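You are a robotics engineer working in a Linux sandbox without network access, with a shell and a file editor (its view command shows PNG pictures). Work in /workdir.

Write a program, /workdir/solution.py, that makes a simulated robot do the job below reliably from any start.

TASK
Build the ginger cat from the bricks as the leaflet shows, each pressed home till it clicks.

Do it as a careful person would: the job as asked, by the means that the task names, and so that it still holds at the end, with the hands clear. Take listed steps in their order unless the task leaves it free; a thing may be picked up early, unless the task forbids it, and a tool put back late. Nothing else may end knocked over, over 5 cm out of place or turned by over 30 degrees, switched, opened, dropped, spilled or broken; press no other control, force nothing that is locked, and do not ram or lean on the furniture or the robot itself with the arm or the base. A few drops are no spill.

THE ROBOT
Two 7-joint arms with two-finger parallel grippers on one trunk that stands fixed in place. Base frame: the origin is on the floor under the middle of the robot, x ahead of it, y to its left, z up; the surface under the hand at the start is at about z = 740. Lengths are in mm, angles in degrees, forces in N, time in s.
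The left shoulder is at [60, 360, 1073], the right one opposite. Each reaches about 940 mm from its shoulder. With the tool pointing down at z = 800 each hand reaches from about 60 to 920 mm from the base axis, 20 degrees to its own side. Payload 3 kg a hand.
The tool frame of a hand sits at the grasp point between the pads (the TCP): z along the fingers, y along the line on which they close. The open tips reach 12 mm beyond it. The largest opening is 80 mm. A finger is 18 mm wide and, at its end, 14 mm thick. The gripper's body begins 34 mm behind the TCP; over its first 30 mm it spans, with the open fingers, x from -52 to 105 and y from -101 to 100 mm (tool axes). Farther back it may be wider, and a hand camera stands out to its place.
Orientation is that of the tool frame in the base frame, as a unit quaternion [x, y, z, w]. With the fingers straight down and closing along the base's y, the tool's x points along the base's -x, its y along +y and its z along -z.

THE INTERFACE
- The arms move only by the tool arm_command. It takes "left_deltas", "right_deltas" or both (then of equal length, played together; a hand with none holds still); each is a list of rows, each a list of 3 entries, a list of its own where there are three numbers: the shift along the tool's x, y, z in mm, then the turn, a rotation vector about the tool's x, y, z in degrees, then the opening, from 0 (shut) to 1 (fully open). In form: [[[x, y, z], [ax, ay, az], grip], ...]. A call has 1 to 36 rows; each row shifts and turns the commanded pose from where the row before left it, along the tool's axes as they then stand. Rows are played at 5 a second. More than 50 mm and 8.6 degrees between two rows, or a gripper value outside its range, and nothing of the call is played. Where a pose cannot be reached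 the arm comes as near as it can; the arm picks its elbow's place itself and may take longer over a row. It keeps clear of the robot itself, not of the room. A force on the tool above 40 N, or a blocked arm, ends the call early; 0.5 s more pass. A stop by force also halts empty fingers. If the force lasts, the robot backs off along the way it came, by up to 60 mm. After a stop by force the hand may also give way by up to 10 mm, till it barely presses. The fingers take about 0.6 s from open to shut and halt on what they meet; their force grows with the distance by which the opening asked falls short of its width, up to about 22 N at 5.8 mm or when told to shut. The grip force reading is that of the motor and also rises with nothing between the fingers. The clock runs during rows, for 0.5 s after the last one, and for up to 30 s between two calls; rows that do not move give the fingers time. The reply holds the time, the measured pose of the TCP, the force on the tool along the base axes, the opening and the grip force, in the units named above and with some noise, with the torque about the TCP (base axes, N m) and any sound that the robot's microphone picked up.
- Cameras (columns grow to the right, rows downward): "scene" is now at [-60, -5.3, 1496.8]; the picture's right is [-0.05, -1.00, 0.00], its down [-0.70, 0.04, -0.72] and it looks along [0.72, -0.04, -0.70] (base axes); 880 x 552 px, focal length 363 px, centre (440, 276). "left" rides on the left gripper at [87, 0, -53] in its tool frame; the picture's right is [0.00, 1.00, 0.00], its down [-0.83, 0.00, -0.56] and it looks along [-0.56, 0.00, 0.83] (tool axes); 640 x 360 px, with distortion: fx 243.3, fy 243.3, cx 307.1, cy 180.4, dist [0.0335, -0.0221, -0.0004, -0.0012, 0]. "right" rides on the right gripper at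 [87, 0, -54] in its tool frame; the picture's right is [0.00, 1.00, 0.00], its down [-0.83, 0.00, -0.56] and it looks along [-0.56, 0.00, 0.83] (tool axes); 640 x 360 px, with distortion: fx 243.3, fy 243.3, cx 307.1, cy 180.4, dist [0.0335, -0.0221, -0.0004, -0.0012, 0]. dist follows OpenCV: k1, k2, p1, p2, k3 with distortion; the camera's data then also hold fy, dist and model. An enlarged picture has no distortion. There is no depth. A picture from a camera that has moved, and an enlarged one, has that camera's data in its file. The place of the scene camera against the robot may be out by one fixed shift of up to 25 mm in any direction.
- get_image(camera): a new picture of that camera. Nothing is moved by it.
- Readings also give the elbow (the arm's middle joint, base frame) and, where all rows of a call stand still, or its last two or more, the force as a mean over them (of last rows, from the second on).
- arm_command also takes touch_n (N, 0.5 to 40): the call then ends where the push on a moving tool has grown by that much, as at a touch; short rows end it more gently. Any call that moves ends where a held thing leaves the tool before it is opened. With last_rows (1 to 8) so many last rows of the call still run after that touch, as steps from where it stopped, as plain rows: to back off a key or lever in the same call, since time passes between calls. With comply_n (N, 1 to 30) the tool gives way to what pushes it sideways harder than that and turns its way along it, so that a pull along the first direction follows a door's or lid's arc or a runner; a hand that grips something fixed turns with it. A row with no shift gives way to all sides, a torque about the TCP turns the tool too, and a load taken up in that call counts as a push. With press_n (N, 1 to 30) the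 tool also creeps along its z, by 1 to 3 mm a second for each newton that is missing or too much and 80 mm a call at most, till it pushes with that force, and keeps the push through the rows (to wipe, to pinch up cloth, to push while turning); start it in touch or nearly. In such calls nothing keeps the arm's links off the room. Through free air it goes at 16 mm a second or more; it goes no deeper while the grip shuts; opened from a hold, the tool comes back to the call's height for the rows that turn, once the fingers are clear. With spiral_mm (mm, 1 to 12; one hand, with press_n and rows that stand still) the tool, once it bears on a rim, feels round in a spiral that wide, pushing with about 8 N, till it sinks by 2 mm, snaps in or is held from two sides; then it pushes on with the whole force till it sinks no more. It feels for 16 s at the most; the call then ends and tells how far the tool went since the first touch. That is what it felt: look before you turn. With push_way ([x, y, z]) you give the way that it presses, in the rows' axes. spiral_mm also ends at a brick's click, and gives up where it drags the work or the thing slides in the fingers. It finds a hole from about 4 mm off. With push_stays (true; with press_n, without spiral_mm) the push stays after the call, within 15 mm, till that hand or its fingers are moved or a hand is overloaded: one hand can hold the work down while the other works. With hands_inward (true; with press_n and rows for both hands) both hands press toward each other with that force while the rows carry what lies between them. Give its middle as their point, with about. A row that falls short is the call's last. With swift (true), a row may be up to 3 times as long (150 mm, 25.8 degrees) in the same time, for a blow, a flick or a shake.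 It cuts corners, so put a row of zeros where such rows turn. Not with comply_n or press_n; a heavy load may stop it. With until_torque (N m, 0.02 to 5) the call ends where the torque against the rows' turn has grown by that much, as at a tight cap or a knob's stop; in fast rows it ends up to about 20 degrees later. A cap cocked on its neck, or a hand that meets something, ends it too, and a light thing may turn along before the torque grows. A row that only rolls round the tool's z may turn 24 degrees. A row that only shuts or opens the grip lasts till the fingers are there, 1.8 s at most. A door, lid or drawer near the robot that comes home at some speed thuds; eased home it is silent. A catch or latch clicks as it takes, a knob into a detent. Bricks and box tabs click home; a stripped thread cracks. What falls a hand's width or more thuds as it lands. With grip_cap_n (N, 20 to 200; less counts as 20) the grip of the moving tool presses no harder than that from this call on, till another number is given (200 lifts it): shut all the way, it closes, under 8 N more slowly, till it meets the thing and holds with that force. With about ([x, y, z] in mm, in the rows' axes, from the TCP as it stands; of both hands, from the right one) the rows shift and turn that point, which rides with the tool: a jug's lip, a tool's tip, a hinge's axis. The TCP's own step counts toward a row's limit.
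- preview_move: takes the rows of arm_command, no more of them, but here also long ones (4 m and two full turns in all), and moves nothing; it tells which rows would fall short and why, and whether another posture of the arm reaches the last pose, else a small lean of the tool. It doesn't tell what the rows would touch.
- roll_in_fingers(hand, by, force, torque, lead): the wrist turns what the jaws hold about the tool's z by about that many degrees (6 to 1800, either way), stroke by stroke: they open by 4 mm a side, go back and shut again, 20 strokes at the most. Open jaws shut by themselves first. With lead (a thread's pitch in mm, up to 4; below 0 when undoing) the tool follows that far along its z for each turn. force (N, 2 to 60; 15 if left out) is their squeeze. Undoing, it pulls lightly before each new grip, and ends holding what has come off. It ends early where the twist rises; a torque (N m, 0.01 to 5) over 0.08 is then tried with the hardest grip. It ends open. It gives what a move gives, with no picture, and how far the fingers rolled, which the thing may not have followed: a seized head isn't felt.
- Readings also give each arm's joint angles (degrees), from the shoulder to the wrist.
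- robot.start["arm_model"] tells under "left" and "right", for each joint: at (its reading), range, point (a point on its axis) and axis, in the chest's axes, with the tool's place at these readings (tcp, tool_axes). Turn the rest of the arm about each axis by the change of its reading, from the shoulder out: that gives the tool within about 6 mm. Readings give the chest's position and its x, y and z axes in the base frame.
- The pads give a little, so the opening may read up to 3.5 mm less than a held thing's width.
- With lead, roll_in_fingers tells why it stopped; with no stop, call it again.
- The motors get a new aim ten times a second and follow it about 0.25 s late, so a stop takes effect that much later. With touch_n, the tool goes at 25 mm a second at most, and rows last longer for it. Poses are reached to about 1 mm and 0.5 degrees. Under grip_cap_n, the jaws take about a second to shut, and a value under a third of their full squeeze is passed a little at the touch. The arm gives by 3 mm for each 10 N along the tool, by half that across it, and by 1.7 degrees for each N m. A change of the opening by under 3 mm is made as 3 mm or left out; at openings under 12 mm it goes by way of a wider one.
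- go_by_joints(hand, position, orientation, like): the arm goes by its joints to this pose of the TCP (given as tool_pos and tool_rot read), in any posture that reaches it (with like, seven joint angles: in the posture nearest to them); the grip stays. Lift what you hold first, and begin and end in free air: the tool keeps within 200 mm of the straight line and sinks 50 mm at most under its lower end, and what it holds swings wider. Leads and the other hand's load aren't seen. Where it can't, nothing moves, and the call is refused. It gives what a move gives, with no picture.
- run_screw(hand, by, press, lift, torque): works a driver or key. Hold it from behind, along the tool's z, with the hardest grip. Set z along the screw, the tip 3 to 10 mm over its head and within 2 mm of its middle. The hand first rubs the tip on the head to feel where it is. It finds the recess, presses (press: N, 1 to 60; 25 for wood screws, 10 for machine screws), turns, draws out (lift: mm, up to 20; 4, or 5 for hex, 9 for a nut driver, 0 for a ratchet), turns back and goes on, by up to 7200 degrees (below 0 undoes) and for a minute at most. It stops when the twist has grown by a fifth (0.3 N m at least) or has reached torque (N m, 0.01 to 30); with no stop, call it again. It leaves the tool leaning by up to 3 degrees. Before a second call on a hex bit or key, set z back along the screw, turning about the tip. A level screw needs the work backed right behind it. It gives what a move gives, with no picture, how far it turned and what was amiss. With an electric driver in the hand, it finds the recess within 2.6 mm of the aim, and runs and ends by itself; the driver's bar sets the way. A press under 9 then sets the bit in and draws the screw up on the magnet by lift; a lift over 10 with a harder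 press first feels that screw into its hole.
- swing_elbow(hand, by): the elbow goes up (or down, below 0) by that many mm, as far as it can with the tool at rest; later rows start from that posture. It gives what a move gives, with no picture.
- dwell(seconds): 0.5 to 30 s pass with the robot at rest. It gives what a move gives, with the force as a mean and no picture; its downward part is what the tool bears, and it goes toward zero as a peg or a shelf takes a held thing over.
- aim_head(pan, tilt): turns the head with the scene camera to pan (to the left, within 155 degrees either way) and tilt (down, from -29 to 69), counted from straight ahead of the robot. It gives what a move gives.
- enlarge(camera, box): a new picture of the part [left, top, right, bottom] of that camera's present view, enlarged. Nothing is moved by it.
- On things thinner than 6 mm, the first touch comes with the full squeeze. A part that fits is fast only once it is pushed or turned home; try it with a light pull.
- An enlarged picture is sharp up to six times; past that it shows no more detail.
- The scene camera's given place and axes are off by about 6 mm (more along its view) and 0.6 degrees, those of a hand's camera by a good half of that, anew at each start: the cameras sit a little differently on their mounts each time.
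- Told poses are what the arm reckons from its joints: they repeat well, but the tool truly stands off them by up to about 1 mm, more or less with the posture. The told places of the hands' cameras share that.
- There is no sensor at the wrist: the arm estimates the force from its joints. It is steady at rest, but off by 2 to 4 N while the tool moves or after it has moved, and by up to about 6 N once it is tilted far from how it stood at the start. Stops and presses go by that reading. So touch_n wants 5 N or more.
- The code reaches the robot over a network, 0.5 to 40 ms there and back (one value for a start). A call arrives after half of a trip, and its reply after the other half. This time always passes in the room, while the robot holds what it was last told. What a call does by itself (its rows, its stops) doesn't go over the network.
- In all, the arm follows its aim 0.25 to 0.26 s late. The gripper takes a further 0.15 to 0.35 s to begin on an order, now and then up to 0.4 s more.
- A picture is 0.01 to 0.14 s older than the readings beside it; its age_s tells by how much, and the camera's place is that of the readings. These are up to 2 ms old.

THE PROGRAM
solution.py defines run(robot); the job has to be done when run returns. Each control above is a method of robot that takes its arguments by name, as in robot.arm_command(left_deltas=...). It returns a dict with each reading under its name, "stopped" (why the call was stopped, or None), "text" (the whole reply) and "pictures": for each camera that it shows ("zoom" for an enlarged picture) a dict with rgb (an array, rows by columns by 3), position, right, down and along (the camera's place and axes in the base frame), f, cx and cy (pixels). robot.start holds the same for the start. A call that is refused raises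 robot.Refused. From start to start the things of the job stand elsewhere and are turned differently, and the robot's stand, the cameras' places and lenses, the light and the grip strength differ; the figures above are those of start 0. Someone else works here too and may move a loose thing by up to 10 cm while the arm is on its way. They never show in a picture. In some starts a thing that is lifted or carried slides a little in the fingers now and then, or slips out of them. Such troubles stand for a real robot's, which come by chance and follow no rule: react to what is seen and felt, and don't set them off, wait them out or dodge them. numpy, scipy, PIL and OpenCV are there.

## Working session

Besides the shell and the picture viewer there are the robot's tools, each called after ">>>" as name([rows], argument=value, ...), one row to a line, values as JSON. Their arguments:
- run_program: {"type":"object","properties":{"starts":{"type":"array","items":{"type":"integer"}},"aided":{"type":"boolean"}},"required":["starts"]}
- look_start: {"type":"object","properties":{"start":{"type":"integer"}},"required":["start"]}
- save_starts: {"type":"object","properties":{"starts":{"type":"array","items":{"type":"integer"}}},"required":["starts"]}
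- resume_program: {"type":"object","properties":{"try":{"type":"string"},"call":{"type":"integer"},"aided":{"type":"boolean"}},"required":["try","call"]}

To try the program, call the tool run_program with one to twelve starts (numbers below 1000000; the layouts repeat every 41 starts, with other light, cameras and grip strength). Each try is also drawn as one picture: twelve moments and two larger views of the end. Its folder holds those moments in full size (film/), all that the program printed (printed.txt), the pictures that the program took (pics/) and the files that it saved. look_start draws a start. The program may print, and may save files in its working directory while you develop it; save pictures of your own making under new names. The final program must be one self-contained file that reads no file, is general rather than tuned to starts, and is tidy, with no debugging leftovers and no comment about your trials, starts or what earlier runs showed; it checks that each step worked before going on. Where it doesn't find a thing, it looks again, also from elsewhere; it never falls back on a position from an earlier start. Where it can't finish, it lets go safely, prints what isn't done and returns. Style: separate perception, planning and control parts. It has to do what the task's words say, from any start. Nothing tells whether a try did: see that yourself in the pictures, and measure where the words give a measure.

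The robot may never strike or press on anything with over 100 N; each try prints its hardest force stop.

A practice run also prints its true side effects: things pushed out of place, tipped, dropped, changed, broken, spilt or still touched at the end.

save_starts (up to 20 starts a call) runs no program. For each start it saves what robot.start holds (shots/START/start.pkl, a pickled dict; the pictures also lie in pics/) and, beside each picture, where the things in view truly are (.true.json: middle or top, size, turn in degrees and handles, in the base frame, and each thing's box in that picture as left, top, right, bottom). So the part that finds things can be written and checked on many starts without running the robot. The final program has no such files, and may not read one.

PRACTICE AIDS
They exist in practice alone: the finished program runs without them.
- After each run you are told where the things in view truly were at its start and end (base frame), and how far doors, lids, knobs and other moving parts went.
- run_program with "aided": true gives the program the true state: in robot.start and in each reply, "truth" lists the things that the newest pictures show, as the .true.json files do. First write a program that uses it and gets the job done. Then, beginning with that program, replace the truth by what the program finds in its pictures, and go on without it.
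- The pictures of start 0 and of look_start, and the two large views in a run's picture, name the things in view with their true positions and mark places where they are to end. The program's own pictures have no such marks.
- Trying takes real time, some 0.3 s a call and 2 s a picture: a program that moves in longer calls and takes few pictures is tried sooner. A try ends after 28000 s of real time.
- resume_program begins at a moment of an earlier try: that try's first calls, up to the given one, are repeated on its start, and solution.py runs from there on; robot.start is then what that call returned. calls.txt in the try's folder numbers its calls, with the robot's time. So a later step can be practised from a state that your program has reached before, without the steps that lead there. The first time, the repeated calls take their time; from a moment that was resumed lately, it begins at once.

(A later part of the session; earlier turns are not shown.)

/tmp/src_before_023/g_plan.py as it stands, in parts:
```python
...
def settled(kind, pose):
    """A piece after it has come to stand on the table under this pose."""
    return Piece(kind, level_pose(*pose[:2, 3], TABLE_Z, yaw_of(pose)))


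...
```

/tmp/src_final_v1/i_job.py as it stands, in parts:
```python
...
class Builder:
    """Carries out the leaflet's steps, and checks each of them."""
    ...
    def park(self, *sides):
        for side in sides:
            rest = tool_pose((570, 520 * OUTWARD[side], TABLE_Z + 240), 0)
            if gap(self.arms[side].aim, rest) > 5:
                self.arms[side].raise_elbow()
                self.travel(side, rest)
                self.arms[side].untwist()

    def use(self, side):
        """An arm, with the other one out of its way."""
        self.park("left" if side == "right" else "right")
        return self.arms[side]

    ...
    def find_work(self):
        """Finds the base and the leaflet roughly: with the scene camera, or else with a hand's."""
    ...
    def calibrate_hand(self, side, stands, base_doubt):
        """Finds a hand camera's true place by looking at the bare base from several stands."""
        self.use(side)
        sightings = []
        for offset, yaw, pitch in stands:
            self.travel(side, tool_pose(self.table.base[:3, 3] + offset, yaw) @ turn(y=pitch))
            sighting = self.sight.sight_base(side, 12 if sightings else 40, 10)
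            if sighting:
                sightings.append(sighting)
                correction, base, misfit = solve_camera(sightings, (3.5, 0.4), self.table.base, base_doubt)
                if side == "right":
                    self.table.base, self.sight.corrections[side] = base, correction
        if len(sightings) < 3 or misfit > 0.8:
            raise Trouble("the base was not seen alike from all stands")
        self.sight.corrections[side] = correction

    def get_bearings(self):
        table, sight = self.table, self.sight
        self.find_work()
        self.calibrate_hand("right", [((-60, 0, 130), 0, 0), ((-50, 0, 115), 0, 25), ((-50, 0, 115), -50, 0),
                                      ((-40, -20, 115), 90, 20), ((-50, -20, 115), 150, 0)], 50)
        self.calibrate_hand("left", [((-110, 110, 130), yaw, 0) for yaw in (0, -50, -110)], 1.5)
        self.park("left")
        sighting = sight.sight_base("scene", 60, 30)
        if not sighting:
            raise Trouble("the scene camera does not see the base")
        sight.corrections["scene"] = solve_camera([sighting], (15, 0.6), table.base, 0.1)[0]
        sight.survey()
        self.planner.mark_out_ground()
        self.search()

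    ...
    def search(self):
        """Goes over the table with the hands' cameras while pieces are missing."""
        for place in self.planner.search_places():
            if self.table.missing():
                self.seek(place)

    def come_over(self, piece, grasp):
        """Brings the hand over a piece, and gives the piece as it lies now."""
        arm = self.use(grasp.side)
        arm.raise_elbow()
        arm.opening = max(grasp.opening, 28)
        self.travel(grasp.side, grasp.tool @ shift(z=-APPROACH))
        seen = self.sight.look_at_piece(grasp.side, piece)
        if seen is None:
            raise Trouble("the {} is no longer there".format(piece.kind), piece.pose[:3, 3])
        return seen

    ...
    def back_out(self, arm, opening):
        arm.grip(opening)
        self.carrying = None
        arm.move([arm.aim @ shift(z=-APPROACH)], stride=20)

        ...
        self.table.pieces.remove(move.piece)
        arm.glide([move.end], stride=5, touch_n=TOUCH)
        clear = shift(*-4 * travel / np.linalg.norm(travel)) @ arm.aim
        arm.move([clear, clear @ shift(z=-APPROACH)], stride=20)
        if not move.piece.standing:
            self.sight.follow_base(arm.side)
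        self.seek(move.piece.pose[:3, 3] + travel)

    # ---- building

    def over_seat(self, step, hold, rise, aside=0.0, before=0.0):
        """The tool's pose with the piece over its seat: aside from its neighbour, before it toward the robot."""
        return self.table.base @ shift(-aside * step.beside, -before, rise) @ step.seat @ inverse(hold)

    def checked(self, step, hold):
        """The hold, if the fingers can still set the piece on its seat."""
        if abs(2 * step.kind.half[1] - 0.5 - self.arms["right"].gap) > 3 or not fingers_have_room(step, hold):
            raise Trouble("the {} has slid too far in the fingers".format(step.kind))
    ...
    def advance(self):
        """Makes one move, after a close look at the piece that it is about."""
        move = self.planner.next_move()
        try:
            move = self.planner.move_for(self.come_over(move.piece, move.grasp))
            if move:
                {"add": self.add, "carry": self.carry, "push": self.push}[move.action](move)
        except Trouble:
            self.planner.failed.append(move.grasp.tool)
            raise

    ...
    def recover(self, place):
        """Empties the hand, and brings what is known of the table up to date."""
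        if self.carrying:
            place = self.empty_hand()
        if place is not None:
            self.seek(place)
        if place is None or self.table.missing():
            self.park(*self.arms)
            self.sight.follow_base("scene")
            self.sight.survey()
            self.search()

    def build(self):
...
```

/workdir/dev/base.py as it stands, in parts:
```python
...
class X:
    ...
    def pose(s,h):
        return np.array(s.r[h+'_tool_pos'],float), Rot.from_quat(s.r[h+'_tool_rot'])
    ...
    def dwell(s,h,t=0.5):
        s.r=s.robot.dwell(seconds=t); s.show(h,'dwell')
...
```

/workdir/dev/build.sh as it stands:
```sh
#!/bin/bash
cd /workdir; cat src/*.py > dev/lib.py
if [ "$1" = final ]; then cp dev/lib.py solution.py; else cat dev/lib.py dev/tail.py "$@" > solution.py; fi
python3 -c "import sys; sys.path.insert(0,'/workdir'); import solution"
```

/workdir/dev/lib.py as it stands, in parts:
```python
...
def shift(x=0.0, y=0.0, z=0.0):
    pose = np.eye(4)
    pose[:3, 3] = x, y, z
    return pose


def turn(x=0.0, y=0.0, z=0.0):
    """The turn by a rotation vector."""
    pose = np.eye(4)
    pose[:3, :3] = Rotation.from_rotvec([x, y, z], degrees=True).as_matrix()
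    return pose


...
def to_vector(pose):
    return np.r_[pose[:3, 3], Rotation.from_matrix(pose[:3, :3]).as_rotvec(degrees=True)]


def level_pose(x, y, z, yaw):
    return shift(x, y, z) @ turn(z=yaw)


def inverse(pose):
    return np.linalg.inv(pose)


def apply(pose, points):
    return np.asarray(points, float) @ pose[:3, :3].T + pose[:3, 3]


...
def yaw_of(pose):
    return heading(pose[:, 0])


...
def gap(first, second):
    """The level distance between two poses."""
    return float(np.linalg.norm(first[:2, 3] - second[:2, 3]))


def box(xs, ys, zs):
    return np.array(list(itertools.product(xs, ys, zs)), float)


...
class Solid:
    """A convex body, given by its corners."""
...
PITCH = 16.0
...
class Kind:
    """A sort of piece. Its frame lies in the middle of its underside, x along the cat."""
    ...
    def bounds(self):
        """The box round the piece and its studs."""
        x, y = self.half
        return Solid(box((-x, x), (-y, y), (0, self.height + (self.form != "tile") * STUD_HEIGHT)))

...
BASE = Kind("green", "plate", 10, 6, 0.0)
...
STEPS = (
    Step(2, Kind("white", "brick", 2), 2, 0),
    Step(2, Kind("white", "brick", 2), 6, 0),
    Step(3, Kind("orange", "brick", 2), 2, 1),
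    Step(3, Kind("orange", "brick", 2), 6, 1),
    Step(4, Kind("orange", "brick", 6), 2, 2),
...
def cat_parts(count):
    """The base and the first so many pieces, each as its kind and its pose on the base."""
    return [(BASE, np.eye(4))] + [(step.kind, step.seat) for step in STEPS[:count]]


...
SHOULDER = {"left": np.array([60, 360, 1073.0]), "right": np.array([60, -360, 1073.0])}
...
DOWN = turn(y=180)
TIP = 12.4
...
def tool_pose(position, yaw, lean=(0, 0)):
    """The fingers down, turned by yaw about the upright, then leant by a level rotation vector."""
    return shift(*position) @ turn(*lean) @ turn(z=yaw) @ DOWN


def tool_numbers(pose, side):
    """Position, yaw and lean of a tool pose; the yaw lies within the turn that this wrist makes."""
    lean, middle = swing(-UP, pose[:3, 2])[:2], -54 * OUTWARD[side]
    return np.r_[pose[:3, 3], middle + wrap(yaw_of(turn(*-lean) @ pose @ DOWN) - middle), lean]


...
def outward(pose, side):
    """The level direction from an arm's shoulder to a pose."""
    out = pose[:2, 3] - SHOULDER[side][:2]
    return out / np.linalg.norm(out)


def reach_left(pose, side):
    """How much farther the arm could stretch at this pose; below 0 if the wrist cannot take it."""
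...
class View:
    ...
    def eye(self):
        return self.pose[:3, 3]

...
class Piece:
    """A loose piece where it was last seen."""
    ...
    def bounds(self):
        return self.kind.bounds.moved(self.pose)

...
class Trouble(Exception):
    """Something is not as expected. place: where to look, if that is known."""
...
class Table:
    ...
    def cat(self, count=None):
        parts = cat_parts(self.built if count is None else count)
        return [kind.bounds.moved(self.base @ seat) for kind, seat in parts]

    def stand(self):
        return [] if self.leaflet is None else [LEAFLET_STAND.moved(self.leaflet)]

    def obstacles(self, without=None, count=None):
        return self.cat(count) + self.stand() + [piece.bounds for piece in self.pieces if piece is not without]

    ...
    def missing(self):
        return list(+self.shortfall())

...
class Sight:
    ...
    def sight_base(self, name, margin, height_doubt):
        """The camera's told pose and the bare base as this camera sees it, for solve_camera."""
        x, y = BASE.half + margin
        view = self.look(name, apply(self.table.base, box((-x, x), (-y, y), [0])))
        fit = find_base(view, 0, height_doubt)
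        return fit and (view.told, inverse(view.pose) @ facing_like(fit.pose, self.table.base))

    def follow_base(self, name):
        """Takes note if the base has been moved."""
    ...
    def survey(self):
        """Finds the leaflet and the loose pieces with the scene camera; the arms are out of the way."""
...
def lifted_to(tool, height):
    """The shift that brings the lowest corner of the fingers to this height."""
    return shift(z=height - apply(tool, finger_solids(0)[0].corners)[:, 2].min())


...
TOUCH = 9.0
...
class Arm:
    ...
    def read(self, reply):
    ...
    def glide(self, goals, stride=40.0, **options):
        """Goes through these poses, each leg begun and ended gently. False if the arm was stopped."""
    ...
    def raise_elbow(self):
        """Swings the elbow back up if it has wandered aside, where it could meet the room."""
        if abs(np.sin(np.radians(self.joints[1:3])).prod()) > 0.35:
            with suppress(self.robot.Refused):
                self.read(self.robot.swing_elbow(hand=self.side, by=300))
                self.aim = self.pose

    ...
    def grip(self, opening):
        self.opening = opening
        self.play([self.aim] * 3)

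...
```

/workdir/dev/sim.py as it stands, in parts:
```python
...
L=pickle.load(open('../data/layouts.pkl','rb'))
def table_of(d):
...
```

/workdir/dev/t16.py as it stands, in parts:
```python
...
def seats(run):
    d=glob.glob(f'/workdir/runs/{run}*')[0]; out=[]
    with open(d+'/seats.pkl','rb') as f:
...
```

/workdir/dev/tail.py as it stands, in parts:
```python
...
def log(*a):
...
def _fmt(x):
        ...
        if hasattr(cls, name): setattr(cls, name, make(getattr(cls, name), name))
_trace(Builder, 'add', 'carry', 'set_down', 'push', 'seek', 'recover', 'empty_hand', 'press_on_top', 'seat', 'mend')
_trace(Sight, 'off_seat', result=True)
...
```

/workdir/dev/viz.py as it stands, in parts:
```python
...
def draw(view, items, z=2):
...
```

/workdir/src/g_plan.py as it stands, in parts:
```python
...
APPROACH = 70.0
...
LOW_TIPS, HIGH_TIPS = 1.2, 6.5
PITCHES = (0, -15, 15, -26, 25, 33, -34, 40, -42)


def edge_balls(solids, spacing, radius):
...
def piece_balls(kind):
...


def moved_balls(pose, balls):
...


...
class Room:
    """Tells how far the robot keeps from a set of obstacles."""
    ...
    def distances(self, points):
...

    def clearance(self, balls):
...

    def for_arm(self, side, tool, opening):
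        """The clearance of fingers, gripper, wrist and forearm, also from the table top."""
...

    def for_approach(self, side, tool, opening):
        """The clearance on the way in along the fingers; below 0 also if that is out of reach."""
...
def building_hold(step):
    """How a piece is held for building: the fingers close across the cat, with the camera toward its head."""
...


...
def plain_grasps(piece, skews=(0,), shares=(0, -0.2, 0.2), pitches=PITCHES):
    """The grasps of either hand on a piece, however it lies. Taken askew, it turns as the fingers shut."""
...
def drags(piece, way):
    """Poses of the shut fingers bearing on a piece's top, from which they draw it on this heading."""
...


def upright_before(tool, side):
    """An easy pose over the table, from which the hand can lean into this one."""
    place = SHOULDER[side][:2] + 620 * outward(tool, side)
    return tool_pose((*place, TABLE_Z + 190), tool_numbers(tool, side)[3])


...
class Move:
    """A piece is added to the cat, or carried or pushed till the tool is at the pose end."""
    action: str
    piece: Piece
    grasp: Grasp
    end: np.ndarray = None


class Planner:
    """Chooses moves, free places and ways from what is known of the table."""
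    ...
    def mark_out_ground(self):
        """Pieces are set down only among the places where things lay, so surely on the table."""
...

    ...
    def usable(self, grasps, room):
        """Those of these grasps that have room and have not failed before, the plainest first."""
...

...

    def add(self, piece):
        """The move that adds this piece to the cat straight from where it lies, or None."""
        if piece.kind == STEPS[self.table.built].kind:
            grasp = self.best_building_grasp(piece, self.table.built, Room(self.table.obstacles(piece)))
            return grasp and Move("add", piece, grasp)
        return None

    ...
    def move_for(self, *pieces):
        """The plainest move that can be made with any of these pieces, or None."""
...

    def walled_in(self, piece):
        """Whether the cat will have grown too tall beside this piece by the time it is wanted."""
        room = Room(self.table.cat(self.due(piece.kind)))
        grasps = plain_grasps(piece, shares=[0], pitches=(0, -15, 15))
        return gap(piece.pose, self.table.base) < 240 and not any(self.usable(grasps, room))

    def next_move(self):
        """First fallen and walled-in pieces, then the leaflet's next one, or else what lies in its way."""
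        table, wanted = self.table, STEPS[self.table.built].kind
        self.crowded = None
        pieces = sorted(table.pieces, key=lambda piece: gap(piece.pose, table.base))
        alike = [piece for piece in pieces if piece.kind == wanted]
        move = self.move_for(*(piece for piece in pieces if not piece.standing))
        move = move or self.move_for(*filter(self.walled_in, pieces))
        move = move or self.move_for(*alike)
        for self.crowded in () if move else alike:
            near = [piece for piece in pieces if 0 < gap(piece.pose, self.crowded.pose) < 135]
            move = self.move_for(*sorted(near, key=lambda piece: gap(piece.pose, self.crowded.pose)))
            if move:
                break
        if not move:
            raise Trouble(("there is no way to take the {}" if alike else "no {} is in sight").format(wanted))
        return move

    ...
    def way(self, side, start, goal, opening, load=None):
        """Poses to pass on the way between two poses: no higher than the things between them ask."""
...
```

```bash
cd /workdir && python3 - <<'E'
p='/workdir/src/g_plan.py'; s=open(p).read()
s=s.replace('''PITCHES = (0, -15, 15, -26, 25, 33, -34, 40, -42)
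''','''PITCHES = (0, -15, 15, -26, 25, 33, -34, 40, -42)
LEAST_SPARE, AMPLE_SPARE = 10.0, 25.0
''')
s=s.replace('''def upright_before(tool, side):''','''def free_studs(base):
    """The four studs in the middle of the base's near side, as if they were a piece."""
    return Piece(Kind(BASE.colour, BASE.form, 2), base @ shift(y=-2 * PITCH))


def within_reach(tool, side):
    """This pose, drawn back toward the shoulder if the arm would be at full stretch."""
    return shift(*outward(tool, side) * np.clip(reach_left(tool, side) - LEAST_SPARE, -150, 0)) @ tool


def upright_before(tool, side):''')
s=s.replace('''    """A piece is added to the cat, or carried or pushed till the tool is at the pose end."""''',
'''    """A piece is added to the cat, carried or pushed, or the base is drawn, till the tool is at the pose end."""''')
s=s.replace('''        if piece.kind == STEPS[self.table.built].kind:
            grasp = self.best''','''        if piece.kind == STEPS[self.table.built].kind and self.spare_at_seats(self.table.base) > LEAST_SPARE:
            grasp = self.best''')
s=s.replace('''    def add(self, piece):
''','''    def spare_at_seats(self, base):
        """The least reach, or room from the leaflet, that the right hand has to spare over the open seats."""
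        room = Room(self.table.stand())
        tools = [shift(z=up) @ base @ step.seat @ inverse(building_hold(step))
                 for step in STEPS[self.table.built:] for up in (0, 45)]
        return min(min(reach_left(tool, "right"), room.for_arm("right", tool, 44)) for tool in tools)

    def add(self, piece):
''')
s=s.replace('''    def walled_in(self, piece):''','''    def way_back(self):
        """The shortest shift of the base that leaves ample reach and room at the open seats."""
        for distance in range(20, 201, 10):
            travels = [shift(*apply(turn(z=way), [distance, 0, 0])) for way in range(135, 241, 15)]
            best = max(travels, key=lambda travel: self.spare_at_seats(travel @ self.table.base))
            if self.spare_at_seats(best @ self.table.base) > AMPLE_SPARE:
                return best
        raise Trouble("the base is out of reach")

    def fetch_base(self):
        """The move that draws the base nearer by its free studs, or one that first clears its way."""
        table, travel = self.table, self.way_back()
        self.crowded = Piece(BASE, travel @ table.base)
        swept = Room([Solid(np.vstack([self.crowded.bounds.corners, table.cat()[0].corners]))])
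        move = self.move_for(*(piece for piece in table.pieces
                               if swept.clearance(moved_balls(piece.pose, piece_balls(piece.kind))) < 5))
        if move:
            return move
        studs, room = free_studs(table.base), Room(table.obstacles()[1:])
        for start in self.usable(drags(studs, yaw_of(table.base)), room):
            if all(room.for_approach(start.side, shift(*share * travel[:3, 3]) @ start.tool, 0) > 1
                   for share in (0.25, 0.5, 0.75, 1)):
                return Move("draw", studs, start, travel @ start.tool)
        raise Trouble("there is no way to draw the base nearer")

    def walled_in(self, piece):''')
s=s.replace('''        """First fallen and walled-in pieces, then the leaflet's next one, or else what lies in its way."""
        table, wanted = self.table, STEPS[self.table.built].kind
        self.crowded = None
''','''        """First a far base, fallen and walled-in pieces; then the leaflet's next one, or what lies in its way."""
        table, wanted = self.table, STEPS[self.table.built].kind
        self.crowded = None
        if self.spare_at_seats(table.base) <= LEAST_SPARE:
            return self.fetch_base()
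''')
open(p,'w').write(s)

p='/workdir/src/i_job.py'; s=open(p).read()
s=s.replace('''        self.use(side)
        sightings = []
        for offset, yaw, pitch in stands:
            self.travel(side, tool_pose(self.table.base[:3, 3] + offset, yaw) @ turn(y=pitch))
''','''        self.use(side)
        sightings = []
        for offset, yaw, pitch in stands:
            self.travel(side, within_reach(tool_pose(self.table.base[:3, 3] + offset, yaw) @ turn(y=pitch), side))
''')
s=s.replace('''    # ---- building
''','''    def draw_base(self, move):
        arm, before = self.use(move.grasp.side), self.table.base
        arm.raise_elbow()
        arm.opening = 0
        self.travel(arm.side, move.grasp.tool @ shift(z=-36))
        if arm.glide([move.grasp.tool], stride=5, touch_n=TOUCH):
            arm.glide([move.end], stride=5, touch_n=TOUCH)
        self.table.base = shift(*arm.pose[:2, 3] - move.grasp.tool[:2, 3]) @ before
        arm.move([arm.aim @ shift(z=-APPROACH)], stride=20)
        self.take_stock()
        if gap(self.table.base, before) < 8:
            raise Trouble("the base did not follow the fingers")

    # ---- building
''')
s=s.replace('''            move = self.planner.move_for(self.come_over(move.piece, move.grasp))
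            if move:
                {"add": self.add, "carry": self.carry, "push": self.push}[move.action](move)
''','''            if move.action != "draw":
                move = self.planner.move_for(self.come_over(move.piece, move.grasp))
            if move:
                {"add": self.add, "carry": self.carry, "push": self.push, "draw": self.draw_base}[move.action](move)
''')
s=s.replace('''        if place is None or self.table.missing():
            self.park(*self.arms)
            self.sight.follow_base("scene")
            self.sight.survey()
            self.search()
''','''        if place is None or self.table.missing():
            self.take_stock()
''')
s=s.replace('''    def come_over(self, piece, grasp):''','''    def take_stock(self):
        """Finds the base and all loose pieces anew."""
        self.park(*self.arms)
        self.sight.follow_base("scene")
        self.sight.survey()
        self.search()

    def come_over(self, piece, grasp):''')
open(p,'w').write(s)
p='/workdir/dev/tail.py'; s=open(p).read()
s=s.replace("'seat', 'mend')","'seat', 'mend', 'draw_base')")
open(p,'w').write(s)
E
dev/build.sh && cd dev && cat > t30.py <<'E'
from sim import *
import random
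rng=np.random.default_rng(int(sys.argv[1]))
for trial in range(int(sys.argv[2])):
    s=rng.choice(sorted(L)); t=table_of(L[s]); P=Planner(t); P.mark_out_ground()
    n=int(rng.choice([0,0,0,1,4,8,12,16,19]))
    for st in STEPS[:n]:
        t.pieces.remove(next(p for p in t.pieces if p.kind==st.kind))
    t.built=n; b0=t.base
    for _ in range(2000):
        a=rng.uniform(0,360); d=rng.uniform(40,100)
        b=shift(*apply(turn(z=a),[d,0,0]))@b0@turn(z=rng.uniform(-25,25))
        r=Room([p.bounds for p in t.pieces]+t.stand())
        pts=apply(b,box(np.linspace(-80,80,17),np.linspace(-48,48,11),[5]))
        if r.distances(pts).min()>5 and P.spare_at_seats(b)<10: break
    else: print(s,n,'none'); continue
    t.base=b; out=[]; t0=time.time()
    sp=P.spare_at_seats(b)
    for _ in range(8):
        if P.spare_at_seats(t.base)>10: break
        try: m=P.next_move()
        except Trouble as e: out.append('FAIL %s'%e); break
        if m.action=='draw':
            tr=(m.end-m.grasp.tool)[:3,3]; t.base=shift(*tr)@t.base
            out.append('draw %s %s %s cost %.0f'%(m.grasp.side,tool_numbers(m.grasp.tool,m.grasp.side)[3:].round(),tr[:2].round(),m.grasp.cost))
        else:
            t.pieces.remove(m.piece)
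            new=settled(m.piece.kind,m.end@m.grasp.hold) if m.action=='carry' else Piece(m.piece.kind,shift(*(m.end-m.grasp.tool)[:3,3])@m.piece.pose)
            t.pieces.append(new); out.append('%s %s'%(m.action,m.piece.kind))
    print(s,n,to_vector(b)[[0,1,5]].round(),'spare %.0f'%sp,'%.1fs'%(time.time()-t0),out,flush=True)
E
nproc; (for k in 1 2 3; do timeout 500 python3 t30.py $k 20 > /tmp/t30_$k.txt 2>&1 & done; wait); cat /tmp/t30_?.txt
```

```text
2
7 4 [ 805.  -86. -111.] spare -27 1.0s ['carry brown 2x2 brick', 'draw left [-201.   -9.  -23.] [-52. -30.] cost 15']
7 0 [ 859. -145.  -85.] spare -35 0.5s ['draw right [-85.  15.   1.] [-68. -18.] cost 4']
4 4 [ 788. -112. -104.] spare 4 0.4s ['draw left [-194.   -6.  -24.] [-29.  -8.] cost 15']
10 12 [786. -59. -48.] spare -2 0.3s ['FAIL there is no way to draw the base nearer']
15 19 [ 830.  -53. -102.] spare 1 0.2s ['FAIL there is no way to draw the base nearer']
1 16 [763. -16. -87.] spare -2 0.3s ['FAIL there is no way to draw the base nearer']
1 8 [ 820. -104.  -77.] spare -5 0.3s ['draw right [193.   6. -24.] [-26. -15.] cost 15']
15 0 [ 839.  -95. -103.] spare -49 0.8s ['draw right [-13.  -3. -15.] [-77. -21.] cost 4']
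5 16 [ 817. -135.  -89.] spare -2 0.1s ['FAIL there is no way to draw the base nearer']
Traceback (most recent call last):
  File "/workdir/dev/t30.py", line 8, in <module>
    t.pieces.remove(next(p for p in t.pieces if p.kind==st.kind))
                    ~~~~^^^^^^^^^^^^^^^^^^^^^^^^^^^^^^^^^^^^^^^^
StopIteration
13 0 [792. -42. -76.] spare -5 0.3s ['draw right [-76.  -0.  -0.] [-35. -20.] cost 0']
4 8 [ 781. -129. -115.] spare 9 0.1s ['draw left [-205.  -10.  -23.] [-19.  -5.] cost 15']
14 8 [ 845. -123.  -96.] spare -39 0.3s ['draw right [174.  -3. -25.] [-68. -18.] cost 15']
9 16 [ 799. -134. -126.] spare -13 0.3s ['FAIL there is no way to draw the base nearer']
11 1 [ 814. -149.  -88.] spare 7 0.3s ['draw right [-88.  -0.  -0.] [-19.  -5.] cost 0']
6 8 [ 765.  -82. -125.] spare -1 0.3s ['draw left [-215.  -14.  -20.] [-26. -15.] cost 15']
5 16 [765. -18. -89.] spare -4 0.4s ['FAIL there is no way to draw the base nearer']
8 4 [806. -99. -80.] spare 4 0.3s ['draw right [190.   4. -25.] [-26. -15.] cost 15']
11 19 [ 812. -121.  -55.] spare -1 0.2s ['FAIL there is no way to draw the base nearer']
6 0 [ 757.  -53. -128.] spare -7 0.3s ['draw left [-128.   -0.    0.] [-35. -20.] cost 0']
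5 12 [ 798. -132. -121.] spare -11 0.3s ['FAIL there is no way to draw the base nearer']
7 0 [804. -81. -76.] spare 1 0.4s ['draw right [-76.  -0.  -0.] [-26. -15.] cost 0']
6 0 [774. -72. -93.] spare 9 0.7s ['carry orange 2x3 brick', 'draw right [-3. -0. -0.] [-17. -10.] cost 0']
14 12 [ 869. -174.  -91.] spare -40 0.2s ['FAIL there is no way to draw the base nearer']
0 8 [792. -49. -75.] spare -1 0.3s ['carry orange 1x2 brick', 'draw left [-165.    6.  -24.] [-26. -15.] cost 15']
9 8 [ 816. -166.  -98.] spare 2 0.3s ['carry brown 1x2 brick', 'draw right [172.  -3. -25.] [-29.  -8.] cost 15']
0 0 [ 822. -129.  -93.] spare -12 0.2s ['draw right [-3. -0. -0.] [-39. -10.] cost 0']
6 16 [ 790. -136. -120.] spare -0 0.1s ['FAIL there is no way to draw the base nearer']
9 0 [ 817. -170. -123.] spare -17 0.6s ['carry brown 1x2 brick', 'draw right [-33.  -0.  -0.] [-48. -13.] cost 0']
5 8 [ 821. -113.  -85.] spare -9 0.2s ['draw right [185.   2. -25.] [-39. -10.] cost 15']
13 0 [820. -45. -91.] spare -41 0.5s ['draw right [ -1.  -0. -15.] [-61. -35.] cost 4']
3 0 [ 768. -127.  -99.] spare -12 0.4s ['draw right [-9. -0. -0.] [-48.  13.] cost 0']
7 19 [ 848. -163.  -84.] spare -3 0.1s ['FAIL there is no way to draw the base nearer']
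2 16 [804. -49. -91.] spare -26 0.3s ['FAIL there is no way to draw the base nearer']
4 12 [ 748.  -50. -110.] spare 10 0.3s ['FAIL there is no way to draw the base nearer']
0 16 [ 815. -110.  -91.] spare -11 0.2s ['FAIL there is no way to draw the base nearer']
1 16 [ 799.  -48. -101.] spare -30 0.2s ['FAIL there is no way to draw the base nearer']
14 12 [ 854. -155.  -96.] spare -37 0.6s ['FAIL there is no way to draw the base nearer']
3 0 [ 753. -109.  -91.] spare 5 0.4s ['draw right [-1. -0. -0.] [-29.   8.] cost 0']
15 12 [813. -62. -62.] spare -14 0.3s ['FAIL there is no way to draw the base nearer']
1 8 [ 797. -141. -102.] spare 7 0.1s ['draw right [168.  -5. -24.] [-19.  -5.] cost 15']
10 0 [787. -92. -31.] spare -8 0.4s ['draw right [-31.  -0.  -0.] [-39. -10.] cost 0']
13 0 [818. -50. -93.] spare -40 0.5s ['draw right [-3. -0. -0.] [-61. -35.] cost 0']
13 0 [795.   6. -61.] spare -23 0.3s ['draw right [-61.  -0.  -0.] [-43. -25.] cost 0']
9 4 [ 789. -173. -134.] spare 3 0.4s ['carry brown 1x2 brick', 'draw right [136. -17. -18.] [-29.  -8.] cost 15']
10 1 [766. -44. -37.] spare 2 0.2s ['draw right [-37.  -0.  -0.] [-29.  -8.] cost 0']
0 16 [813. -65. -85.] spare -22 0.1s ['FAIL there is no way to draw the base nearer']
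6 16 [ 787. -112. -125.] spare -9 0.1s ['FAIL there is no way to draw the base nearer']
11 0 [ 806. -106.  -58.] spare 1 0.2s ['draw right [-58.  -0.  -0.] [-29.  -8.] cost 0']
10 0 [ 788. -111.  -45.] spare 8 0.1s ['draw right [-45.  -0.  -0.] [-19.  -5.] cost 0']
```

```bash
cd /workdir && python3 - <<'E'
p='/workdir/src/g_plan.py'; s=open(p).read()
s=s.replace('''def free_studs(base):
    """The four studs in the middle of the base's near side, as if they were a piece."""
    return Piece(Kind(BASE.colour, BASE.form, 2), base @ shift(y=-2 * PITCH))
''','''def base_drags(base):
    """Poses of the shut fingers bearing on the base's free studs: on its near side, best in the middle."""
    for along in (0, -4, 4):
        studs = Piece(replace(BASE, columns=2, rows=2), base @ shift(along * PITCH, -2 * PITCH))
        yield from (replace(start, cost=start.cost + 10 * abs(along)) for start in drags(studs, yaw_of(base)))
''')
a=s.index('    def fetch_base(self):'); b=s.index('    def walled_in(self, piece):')
s=s[:a]+'''    def fetch_base(self):
        """The move that draws the base nearer, or one that first clears its way; None if it can stay."""
        table, spare = self.table, self.spare_at_seats(self.table.base)
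        if spare > LEAST_SPARE:
            return None
        travel, room = self.way_back(), Room(table.obstacles()[1:])
        self.crowded = Piece(BASE, travel @ table.base)
        swept = Room([Solid(np.vstack([self.crowded.bounds.corners, table.cat()[0].corners]))])
        move = self.move_for(*(piece for piece in table.pieces
                               if swept.clearance(moved_balls(piece.pose, piece_balls(piece.kind))) < 5))
        stages = [shift(*share * travel[:3, 3]) for share in (0.25, 0.5, 0.75, 1)]
        draws = (Move("draw", self.crowded, start, travel @ start.tool)
                 for start in self.usable(base_drags(table.base), room)
                 if all(room.for_approach(start.side, stage @ start.tool, 0) > 1 for stage in stages))
        move = move or next(draws, None)
        if not move and spare <= 0:
            raise Trouble("there is no way to draw the base nearer")
        return move

'''+s[b:]
s=s.replace('''self.spare_at_seats(self.table.base) > LEAST_SPARE:
            grasp''','''self.spare_at_seats(self.table.base) > 0:
            grasp''')
s=s.replace('''        if self.spare_at_seats(table.base) <= LEAST_SPARE:
            return self.fetch_base()
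''','')
s=s.replace('''        move = self.move_for(*(piece for piece in pieces if not piece.standing))
''','''        move = self.fetch_base() or self.move_for(*(piece for piece in pieces if not piece.standing))
''')
open(p,'w').write(s)
E
dev/build.sh && cd dev && sed -i 's/t.pieces.remove(next(p for p in t.pieces if p.kind==st.kind))/[t.pieces.remove(q) for q in [p for p in t.pieces if p.kind==st.kind][:1]]/' t30.py && (for k in 1 2 3; do timeout 500 python3 t30.py $k 20 > /tmp/t30_$k.txt 2>&1 & done; wait); cat /tmp/t30_?.txt | awk '$2>=8'
```

```text
10 12 [786. -59. -48.] spare -2 0.7s ['FAIL there is no way to draw the base nearer']
    new=settled(m.piece.kind,m.end@m.grasp.hold) if m.action=='carry' else Piece(m.piece.kind,shift(*(m.end-m.grasp.tool)[:3,3])@m.piece.pose)
TypeError: unsupported operand type(s) for -: 'NoneType' and 'float'
4 8 [ 781. -129. -115.] spare 9 0.3s ['draw left [-205.  -10.  -23.] [-19.  -5.] cost 15']
14 8 [ 845. -123.  -96.] spare -39 0.8s ['draw right [174.  -3. -25.] [-68. -18.] cost 15']
9 16 [ 799. -134. -126.] spare -13 0.6s ['FAIL there is no way to draw the base nearer']
6 8 [ 765.  -82. -125.] spare -1 0.4s ['draw left [-215.  -14.  -20.] [-26. -15.] cost 15']
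5 16 [765. -18. -89.] spare -4 0.8s ['FAIL there is no way to draw the base nearer']
11 19 [ 812. -121.  -55.] spare -1 0.3s ['FAIL there is no way to draw the base nearer']
5 12 [ 798. -132. -121.] spare -11 0.4s ['FAIL there is no way to draw the base nearer']
14 12 [ 869. -174.  -91.] spare -40 0.4s ['FAIL there is no way to draw the base nearer']
0 8 [792. -49. -75.] spare -1 0.4s ['carry orange 1x2 brick', 'draw left [-165.    6.  -24.] [-26. -15.] cost 15']
9 8 [ 816. -166.  -98.] spare 2 0.4s ['carry brown 1x2 brick', 'draw right [172.  -3. -25.] [-29.  -8.] cost 15']
6 16 [ 790. -136. -120.] spare -0 0.3s ['FAIL there is no way to draw the base nearer']
5 8 [ 821. -113.  -85.] spare -9 0.2s ['draw right [185.   2. -25.] [-39. -10.] cost 15']
7 19 [ 848. -163.  -84.] spare -3 0.5s ['FAIL there is no way to draw the base nearer']
2 16 [804. -49. -91.] spare -26 0.6s ['FAIL there is no way to draw the base nearer']
    new=settled(m.piece.kind,m.end@m.grasp.hold) if m.action=='carry' else Piece(m.piece.kind,shift(*(m.end-m.grasp.tool)[:3,3])@m.piece.pose)
TypeError: unsupported operand type(s) for -: 'NoneType' and 'float'
```

```bash
cd /workdir/dev && cat > t31.py <<'E'
from sim import *
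cases=[(10,12,(786,-59,-48)),(9,16,(799,-134,-126)),(5,16,(765,-18,-89)),(11,19,(812,-121,-55)),(14,12,(869,-174,-91)),(2,16,(804,-49,-91)),(7,19,(848,-163,-84))]
for s,n,b in cases:
    t=table_of(L[s]); t.pieces=[]; t.built=n; t.base=level_pose(b[0],b[1],740,b[2]); room=Room(t.obstacles()[1:])
    res=[]
    for along in (0,-64,64,-72,72):
      for y in (-32,-38):
        for yaw in range(0,360,30):
          for pitch in (25,33,40,48,58,-26,-34,-42):
            tool=t.base@shift(along,y,6.4)@turn(z=yaw)@DOWN@turn(y=pitch)@shift(9*np.sign(pitch),0,-TIP)
            tool=lifted_to(tool,740+7.8)@tool
            for side in SHOULDER:
                c=room.for_approach(side,tool,0)
                if c>1: res.append((along,y,yaw,pitch,side[0],round(c)))
    print(s,n,b,len(res),res[:14])
E
python3 t31.py
```

```text
10 12 (786, -59, -48) 0 []
9 16 (799, -134, -126) 0 []
5 16 (765, -18, -89) 0 []
11 19 (812, -121, -55) 0 []
14 12 (869, -174, -91) 0 []
2 16 (804, -49, -91) 0 []
7 19 (848, -163, -84) 0 []
```

```bash
cd /workdir && python3 - <<'E'
p='/workdir/src/g_plan.py'; s=open(p).read()
a=s.index('def base_drags(base):'); b=s.index('def within_reach(')
s=s[:a]+'''def base_grasps(base, count):
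    """Ways to slide the base: with the fingertips on the free studs of its near side, or by a wide brick on it."""
    yield from drags(Piece(replace(BASE, columns=2, rows=2), base @ shift(y=-2 * PITCH)), yaw_of(base))
    for kind, seat in cat_parts(count):
        if kind.form == "brick" and kind.columns > 1:
            yield from (replace(grasp, cost=grasp.cost + 30) for grasp in plain_grasps(Piece(kind, base @ seat)))


'''+s[b:]
a=s.index('    def fetch_base(self):'); b=s.index('    def walled_in(self, piece):')
s=s[:a]+'''    def draw(self, travel):
        """The move that shifts the base so, or None."""
        table = self.table
        around = table.stand() + [piece.bounds for piece in table.pieces]
        stages = [shift(*share * travel[:3, 3]) for share in (0.25, 0.5, 0.75, 1)]
        for grasp in self.usable(base_grasps(table.base, table.built), Room(around + table.cat()[1:])):
            if min(Room(around).for_approach(grasp.side, stage @ grasp.tool, grasp.opening) for stage in stages) > 1:
                return Move("draw", Piece(BASE, table.base), grasp, travel @ grasp.tool)
        return None

    def fetch_base(self):
        """The move that draws a far base nearer, or one that first clears its way; None if it can stay."""
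        table, spare = self.table, self.spare_at_seats(self.table.base)
        if spare > LEAST_SPARE:
            return None
        travel = self.way_back()
        self.crowded = Piece(BASE, travel @ table.base)
        swept = Room([Solid(np.vstack([self.crowded.bounds.corners, table.cat()[0].corners]))])
        met = (piece for piece in table.pieces if swept.clearance(moved_balls(piece.pose, piece_balls(piece.kind))) < 5)
        move = self.move_for(*met) or self.draw(travel)
        if not move and spare <= 0:
            raise Trouble("there is no way to draw the base nearer")
        return move

'''+s[b:]
open(p,'w').write(s)
p='/workdir/src/i_job.py'; s=open(p).read()
a=s.index('    def draw_base(self, move):'); b=s.index('    # ---- building')
s=s[:a]+'''    def draw_base(self, move):
        """Slides the base over the table, and looks where it has got to."""
        grasp, arm = move.grasp, self.use(move.grasp.side)
        arm.raise_elbow()
        arm.opening = grasp.opening
        self.travel(arm.side, grasp.tool @ shift(z=-APPROACH))
        arm.move([grasp.tool @ shift(z=-36)])
        if arm.glide([grasp.tool], stride=5, touch_n=TOUCH):
            arm.grip(0)
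            arm.glide([move.end], stride=5, touch_n=TOUCH)
            self.table.base = shift(*arm.pose[:2, 3] - grasp.tool[:2, 3]) @ self.table.base
        self.back_out(arm, grasp.opening)
        self.take_stock()
        if gap(self.table.base, move.piece.pose) < 8:
            raise Trouble("the base did not follow the fingers")

'''+s[b:]
open(p,'w').write(s)
E
dev/build.sh && cd dev && sed -i "s/        if m.action=='draw':/        if m.action=='add': out.append('add'); break\n        if m.action=='draw':/; s/'draw %s %s %s cost %.0f'%(m.grasp.side,/'draw w%.0f z%.0f %s %s %s cost %.0f'%(m.grasp.width,m.grasp.tool[2,3],m.grasp.side,/" t30.py && (for k in 1 2 3; do timeout 500 python3 t30.py $k 20 > /tmp/t30_$k.txt 2>&1 & done; wait); cat /tmp/t30_?.txt | awk '$2>=8'; grep -c FAIL /tmp/t30_?.txt
```

```text
10 12 [786. -59. -48.] spare -2 0.5s ['draw w32 z843 right [-48.  -0.  -0.] [-29.  -8.] cost 33']
15 19 [ 830.  -53. -102.] spare 1 1.2s ['draw w32 z865 right [78. 25. -5.] [-29.  -8.] cost 50']
1 16 [763. -16. -87.] spare -2 0.4s ['draw w32 z862 right [93.  0.  0.] [-26. -15.] cost 33']
1 8 [ 820. -104.  -77.] spare -5 0.4s ['draw w0 z763 right [193.   6. -24.] [-26. -15.] cost 15']
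5 16 [ 817. -135.  -89.] spare -2 0.4s ['draw w32 z862 right [91.  0.  0.] [-29.  -8.] cost 33']
3 12 [ 781.  -84. -112.] spare -7 0.7s ['draw w32 z843 right [68.  0. -0.] [-35. -20.] cost 33']
7 19 [817. -75. -89.] spare 9 1.1s ['draw w32 z865 right [91. 26.  1.] [-19.  -5.] cost 50']
6 12 [ 760.  -91. -127.] spare 6 0.3s ['draw w31 z843 right [53.  0. -0.] [-17. -10.] cost 33']
2 16 [762. -45. -95.] spare 7 0.3s ['draw w32 z862 right [85.  0. -0.] [-17. -10.] cost 33']
10 12 [ 779. -103.  -40.] spare 9 0.3s ['draw w32 z843 right [-40.  -0.  -0.] [-19.  -5.] cost 33']
4 8 [ 781. -129. -115.] spare 9 0.3s ['draw w0 z763 left [-205.  -10.  -23.] [-19.  -5.] cost 15']
14 8 [ 845. -123.  -96.] spare -39 0.5s ['draw w0 z763 right [174.  -3. -25.] [-68. -18.] cost 15']
9 16 [ 799. -134. -126.] spare -13 0.4s ['draw w32 z862 right [54.  0. -0.] [-39. -10.] cost 33']
6 8 [ 765.  -82. -125.] spare -1 0.3s ['draw w0 z763 left [-215.  -14.  -20.] [-26. -15.] cost 15']
5 16 [765. -18. -89.] spare -4 0.4s ['draw w32 z862 right [91.  0.  0.] [-26. -15.] cost 33']
11 19 [ 812. -121.  -55.] spare -1 2.5s ['FAIL there is no way to draw the base nearer']
5 12 [ 798. -132. -121.] spare -11 0.5s ['draw w32 z843 right [59.  0. -0.] [-39. -10.] cost 33']
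14 12 [ 869. -174.  -91.] spare -40 0.9s ['draw w64 z845 right [179.  -0. -15.] [-68. -18.] cost 51']
0 8 [792. -49. -75.] spare -1 0.7s ['carry orange 1x2 brick', 'draw w0 z763 left [-165.    6.  -24.] [-26. -15.] cost 15']
9 8 [ 816. -166.  -98.] spare 2 0.7s ['carry brown 1x2 brick', 'draw w0 z763 right [172.  -3. -25.] [-29.  -8.] cost 15']
6 16 [ 790. -136. -120.] spare -0 0.4s ['draw w32 z862 right [60.  0. -0.] [-29.  -8.] cost 33']
5 8 [ 821. -113.  -85.] spare -9 0.5s ['draw w0 z763 right [185.   2. -25.] [-39. -10.] cost 15']
7 19 [ 848. -163.  -84.] spare -3 2.1s ['draw w64 z846 right [186.   4. -40.] [-29.  -8.] cost 68']
2 16 [804. -49. -91.] spare -26 0.6s ['draw w32 z862 right [89.  0. -0.] [-52. -30.] cost 33']
4 12 [ 748.  -50. -110.] spare 10 0.4s ['draw w32 z843 right [70.  0. -0.] [-17. -10.] cost 33']
0 16 [ 815. -110.  -91.] spare -11 0.3s ['draw w32 z862 right [89.  0. -0.] [-39. -10.] cost 33']
1 16 [ 799.  -48. -101.] spare -30 0.5s ['draw w32 z862 right [79.  0. -0.] [-52. -30.] cost 33']
14 12 [ 854. -155.  -96.] spare -37 0.6s ['draw w32 z845 right [84. 15. -2.] [-68. -18.] cost 41']
15 12 [813. -62. -62.] spare -14 0.9s ['draw w64 z845 right [208.   7. -13.] [-39. -10.] cost 51']
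1 8 [ 797. -141. -102.] spare 7 0.3s ['draw w0 z763 right [168.  -5. -24.] [-19.  -5.] cost 15']
0 16 [813. -65. -85.] spare -22 0.5s ['draw w32 z864 right [-85.  15.   1.] [-43. -25.] cost 41']
6 16 [ 787. -112. -125.] spare -9 0.4s ['draw w32 z862 right [55.  0. -0.] [-39. -10.] cost 33']
/tmp/t30_1.txt:0
/tmp/t30_2.txt:1
/tmp/t30_3.txt:0
```

```bash
cd /workdir && python3 - <<'E'
p='/workdir/src/i_job.py'; s=open(p).read()
s=s.replace('''        table, sight = self.table, self.sight
        self.find_work()
''','''        table, sight = self.table, self.sight
        sight.corrections = dict.fromkeys(sight.corrections, np.eye(4))
        self.find_work()
        earlier = sight.sight_base("scene", 60, 30)
''')
s=s.replace('''        if not sighting:
            raise Trouble("the scene camera does not see the base")
''','''        if not sighting or earlier and gap(earlier[1], sighting[1]) > 6:
            raise Trouble("the scene camera does not see the base where it was")
''')
open(p,'w').write(s)
E
cat > dev/x11.py <<'E'

# test hook: at chosen counts, first slide the base OUT of reach, forget about it, and let the program cope
_plan_out = {2: (70, 10), 9: (75, 0), 13: (70, 20), 17: (75, 10)}
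_adv11 = Builder.advance
def _adv11b(self):
    n = self.table.built
    if n in _plan_out:
        d, way = _plan_out.pop(n)
        for dist in range(d + 40, 19, -10):
            travel = shift(*apply(turn(z=way), [dist, 0, 0]))
            t = self.table
            swept = Room([Solid(np.vstack([apply(travel, t.cat()[0].corners), t.cat()[0].corners]))])
            if any(swept.clearance(moved_balls(p.pose, piece_balls(p.kind))) < 5 for p in t.pieces): continue
            if Room(t.stand()).clearance(moved_balls(travel @ t.base, piece_balls(BASE))) < 15: continue
            move = self.planner.draw(travel)
            if move:
                log('TEST out', dist, self.planner.spare_at_seats(travel @ t.base)); self.draw_base(move)
                log('TEST spare', self.planner.spare_at_seats(t.base), _fmt(t.base)); break
    return _adv11(self)
Builder.advance = _adv11b
E
dev/build.sh && awk 'length>120' src/*.py
```

```text
(no output)
```

>>> run_program(starts=[26], aided=false)

```text
start 26: the program ran to its end; ended at 918 s after 484 calls; force stops 0; side effects: none; picture: runs/031_start26/film.png
truly, at the start (base frame, mm): green base plate middle [721.0, -100.0, 745.0], turned -102.0 degrees; white two-by-two brick middle [729.0, -237.0, 752.0], turned 84.0 degrees; white two-by-two brick middle [784.0, -345.0, 752.0], turned -78.0 degrees; orange two-by-two brick middle [616.0, -477.0, 752.0], turned -57.0 degrees; orange two-by-two brick middle [882.0, 114.0, 752.0], turned -93.0 degrees; orange two-by-six brick middle [898.0, -276.0, 752.0], turned 63.0 degrees; orange two-by-three brick middle [862.0, 44.0, 752.0], turned -57.0 degrees; brown two-by-two brick middle [814.0, -280.0, 752.0], turned -51.0 degrees; white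 two-by-two brick middle [609.0, -305.0, 752.0], turned 81.0 degrees; orange two-by-two building tile middle [636.0, -354.0, 743.0], turned 92.0 degrees; red two-by-two building plate middle [689.0, -317.0, 745.0], turned -68.0 degrees; brown one-by-two brick middle [602.0, -252.0, 752.0], turned -85.0 degrees; white two-by-four brick middle [602.0, 61.0, 752.0], turned -92.0 degrees; orange one-by-two brick middle [691.0, 95.0, 752.0], turned -71.0 degrees; orange two-by-two brick middle [723.0, 209.0, 752.0], turned 117.0 degrees; green one-by-two brick middle [628.0, 130.0, 752.0], turned -73.0 degrees
truly, at the end (base frame, mm): green base plate middle [705.0, -100.0, 745.0], turned -101.0 degrees; white two-by-two brick middle [712.0, -69.0, 758.0], turned 79.0 degrees; white two-by-two brick middle [699.0, -132.0, 816.0], turned -101.0 degrees; orange two-by-two brick middle [712.0, -69.0, 777.0], turned -11.0 degrees; orange two-by-two brick middle [699.0, -132.0, 777.0], turned -11.0 degrees; orange two-by-six brick middle [705.0, -101.0, 797.0], turned 79.0 degrees; orange two-by-three brick middle [713.0, -61.0, 816.0], turned 78.0 degrees; brown two-by-two brick middle [705.0, -101.0, 816.0], turned -11.0 degrees; white two-by-two brick middle [699.0, -132.0, 758.0], turned 79.0 degrees; orange two-by-two building tile middle [709.0, -85.0, 827.0], turned 79.0 degrees; red two-by-two building plate middle [699.0, -132.0, 829.0], turned -11.0 degrees; brown one-by-two brick middle [717.0, -46.0, 835.0], turned -12.0 degrees; white two-by-four brick middle [699.0, -132.0, 841.0], turned -102.0 degrees; orange one-by-two brick middle [717.0, -46.0, 854.0], turned -12.0 degrees; orange two-by-two brick middle [699.0, -132.0, 861.0], turned 168.0 degrees; green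 one-by-two brick middle [704.0, -109.0, 861.0], turned -12.0 degrees
The cat is built.
```

```bash
cd /workdir && cat > dev/x12.py <<'E'

# test hook: start afresh from a resumed moment
_run12 = run
def run(robot):
    pictures = {name: robot.get_image(camera=name)["pictures"][name] for name in ("scene", "left", "right")}
    start = dict(robot.dwell(seconds=0.5)); start["pictures"] = pictures
    class R:
        def __getattr__(s, n): return start if n == "start" else getattr(robot, n)
    _run12(R())
E
dev/build.sh dev/x12.py
```

```text
(no output)
```

>>> resume_program(try="030_start26", call=71, aided=false)

```text
start 26: the program ran to its end; ended at 1195 s after 576 calls; force stops 0; side effects: none; picture: runs/032_start26/film.png
truly, at the start (base frame, mm): green base plate middle [721.0, -100.0, 745.0], turned -102.0 degrees; white two-by-two brick middle [729.0, -237.0, 752.0], turned 84.0 degrees; white two-by-two brick middle [784.0, -345.0, 752.0], turned -78.0 degrees; orange two-by-two brick middle [616.0, -477.0, 752.0], turned -57.0 degrees; orange two-by-two brick middle [882.0, 114.0, 752.0], turned -93.0 degrees; orange two-by-six brick middle [898.0, -276.0, 752.0], turned 63.0 degrees; orange two-by-three brick middle [862.0, 44.0, 752.0], turned -57.0 degrees; brown two-by-two brick middle [814.0, -280.0, 752.0], turned -51.0 degrees; white two-by-two brick middle [609.0, -305.0, 752.0], turned 81.0 degrees; orange two-by-two building tile middle [636.0, -354.0, 743.0], turned 92.0 degrees; red two-by-two building plate middle [689.0, -317.0, 745.0], turned -68.0 degrees; brown one-by-two brick middle [602.0, -252.0, 752.0], turned -85.0 degrees; white two-by-four brick middle [602.0, 61.0, 752.0], turned -92.0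 degrees; orange one-by-two brick middle [691.0, 95.0, 752.0], turned -71.0 degrees; orange two-by-two brick middle [723.0, 209.0, 752.0], turned 117.0 degrees; green one-by-two brick middle [628.0, 130.0, 752.0], turned -73.0 degrees
truly, at the end (base frame, mm): green base plate middle [743.0, -108.0, 745.0], turned -105.0 degrees; white two-by-two brick middle [751.0, -77.0, 758.0], turned 75.0 degrees; white two-by-two brick middle [735.0, -139.0, 758.0], turned -105.0 degrees; orange two-by-two brick middle [751.0, -77.0, 777.0], turned -15.0 degrees; orange two-by-two brick middle [735.0, -139.0, 777.0], turned -15.0 degrees; orange two-by-six brick middle [743.0, -108.0, 797.0], turned 75.0 degrees; orange two-by-three brick middle [753.0, -70.0, 816.0], turned 75.0 degrees; brown two-by-two brick middle [743.0, -108.0, 816.0], turned -15.0 degrees; white two-by-two brick middle [735.0, -139.0, 816.0], turned 75.0 degrees; orange two-by-two building tile middle [747.0, -93.0, 827.0], turned 75.0 degrees; red two-by-two building plate middle [734.0, -139.0, 829.0], turned -15.0 degrees; brown one-by-two brick middle [758.0, -54.0, 835.0], turned -15.0 degrees; white two-by-four brick middle [734.0, -139.0, 841.0], turned -105.0 degrees; orange one-by-two brick middle [758.0, -55.0, 854.0], turned -15.0 degrees; orange two-by-two brick middle [734.0, -139.0, 861.0], turned 165.0 degrees; green one-by-two brick middle [741.0, -116.0, 861.0], turned -15.0 degrees
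Not sure: a joint was heard to open, and not to close again
The cat is built.
```

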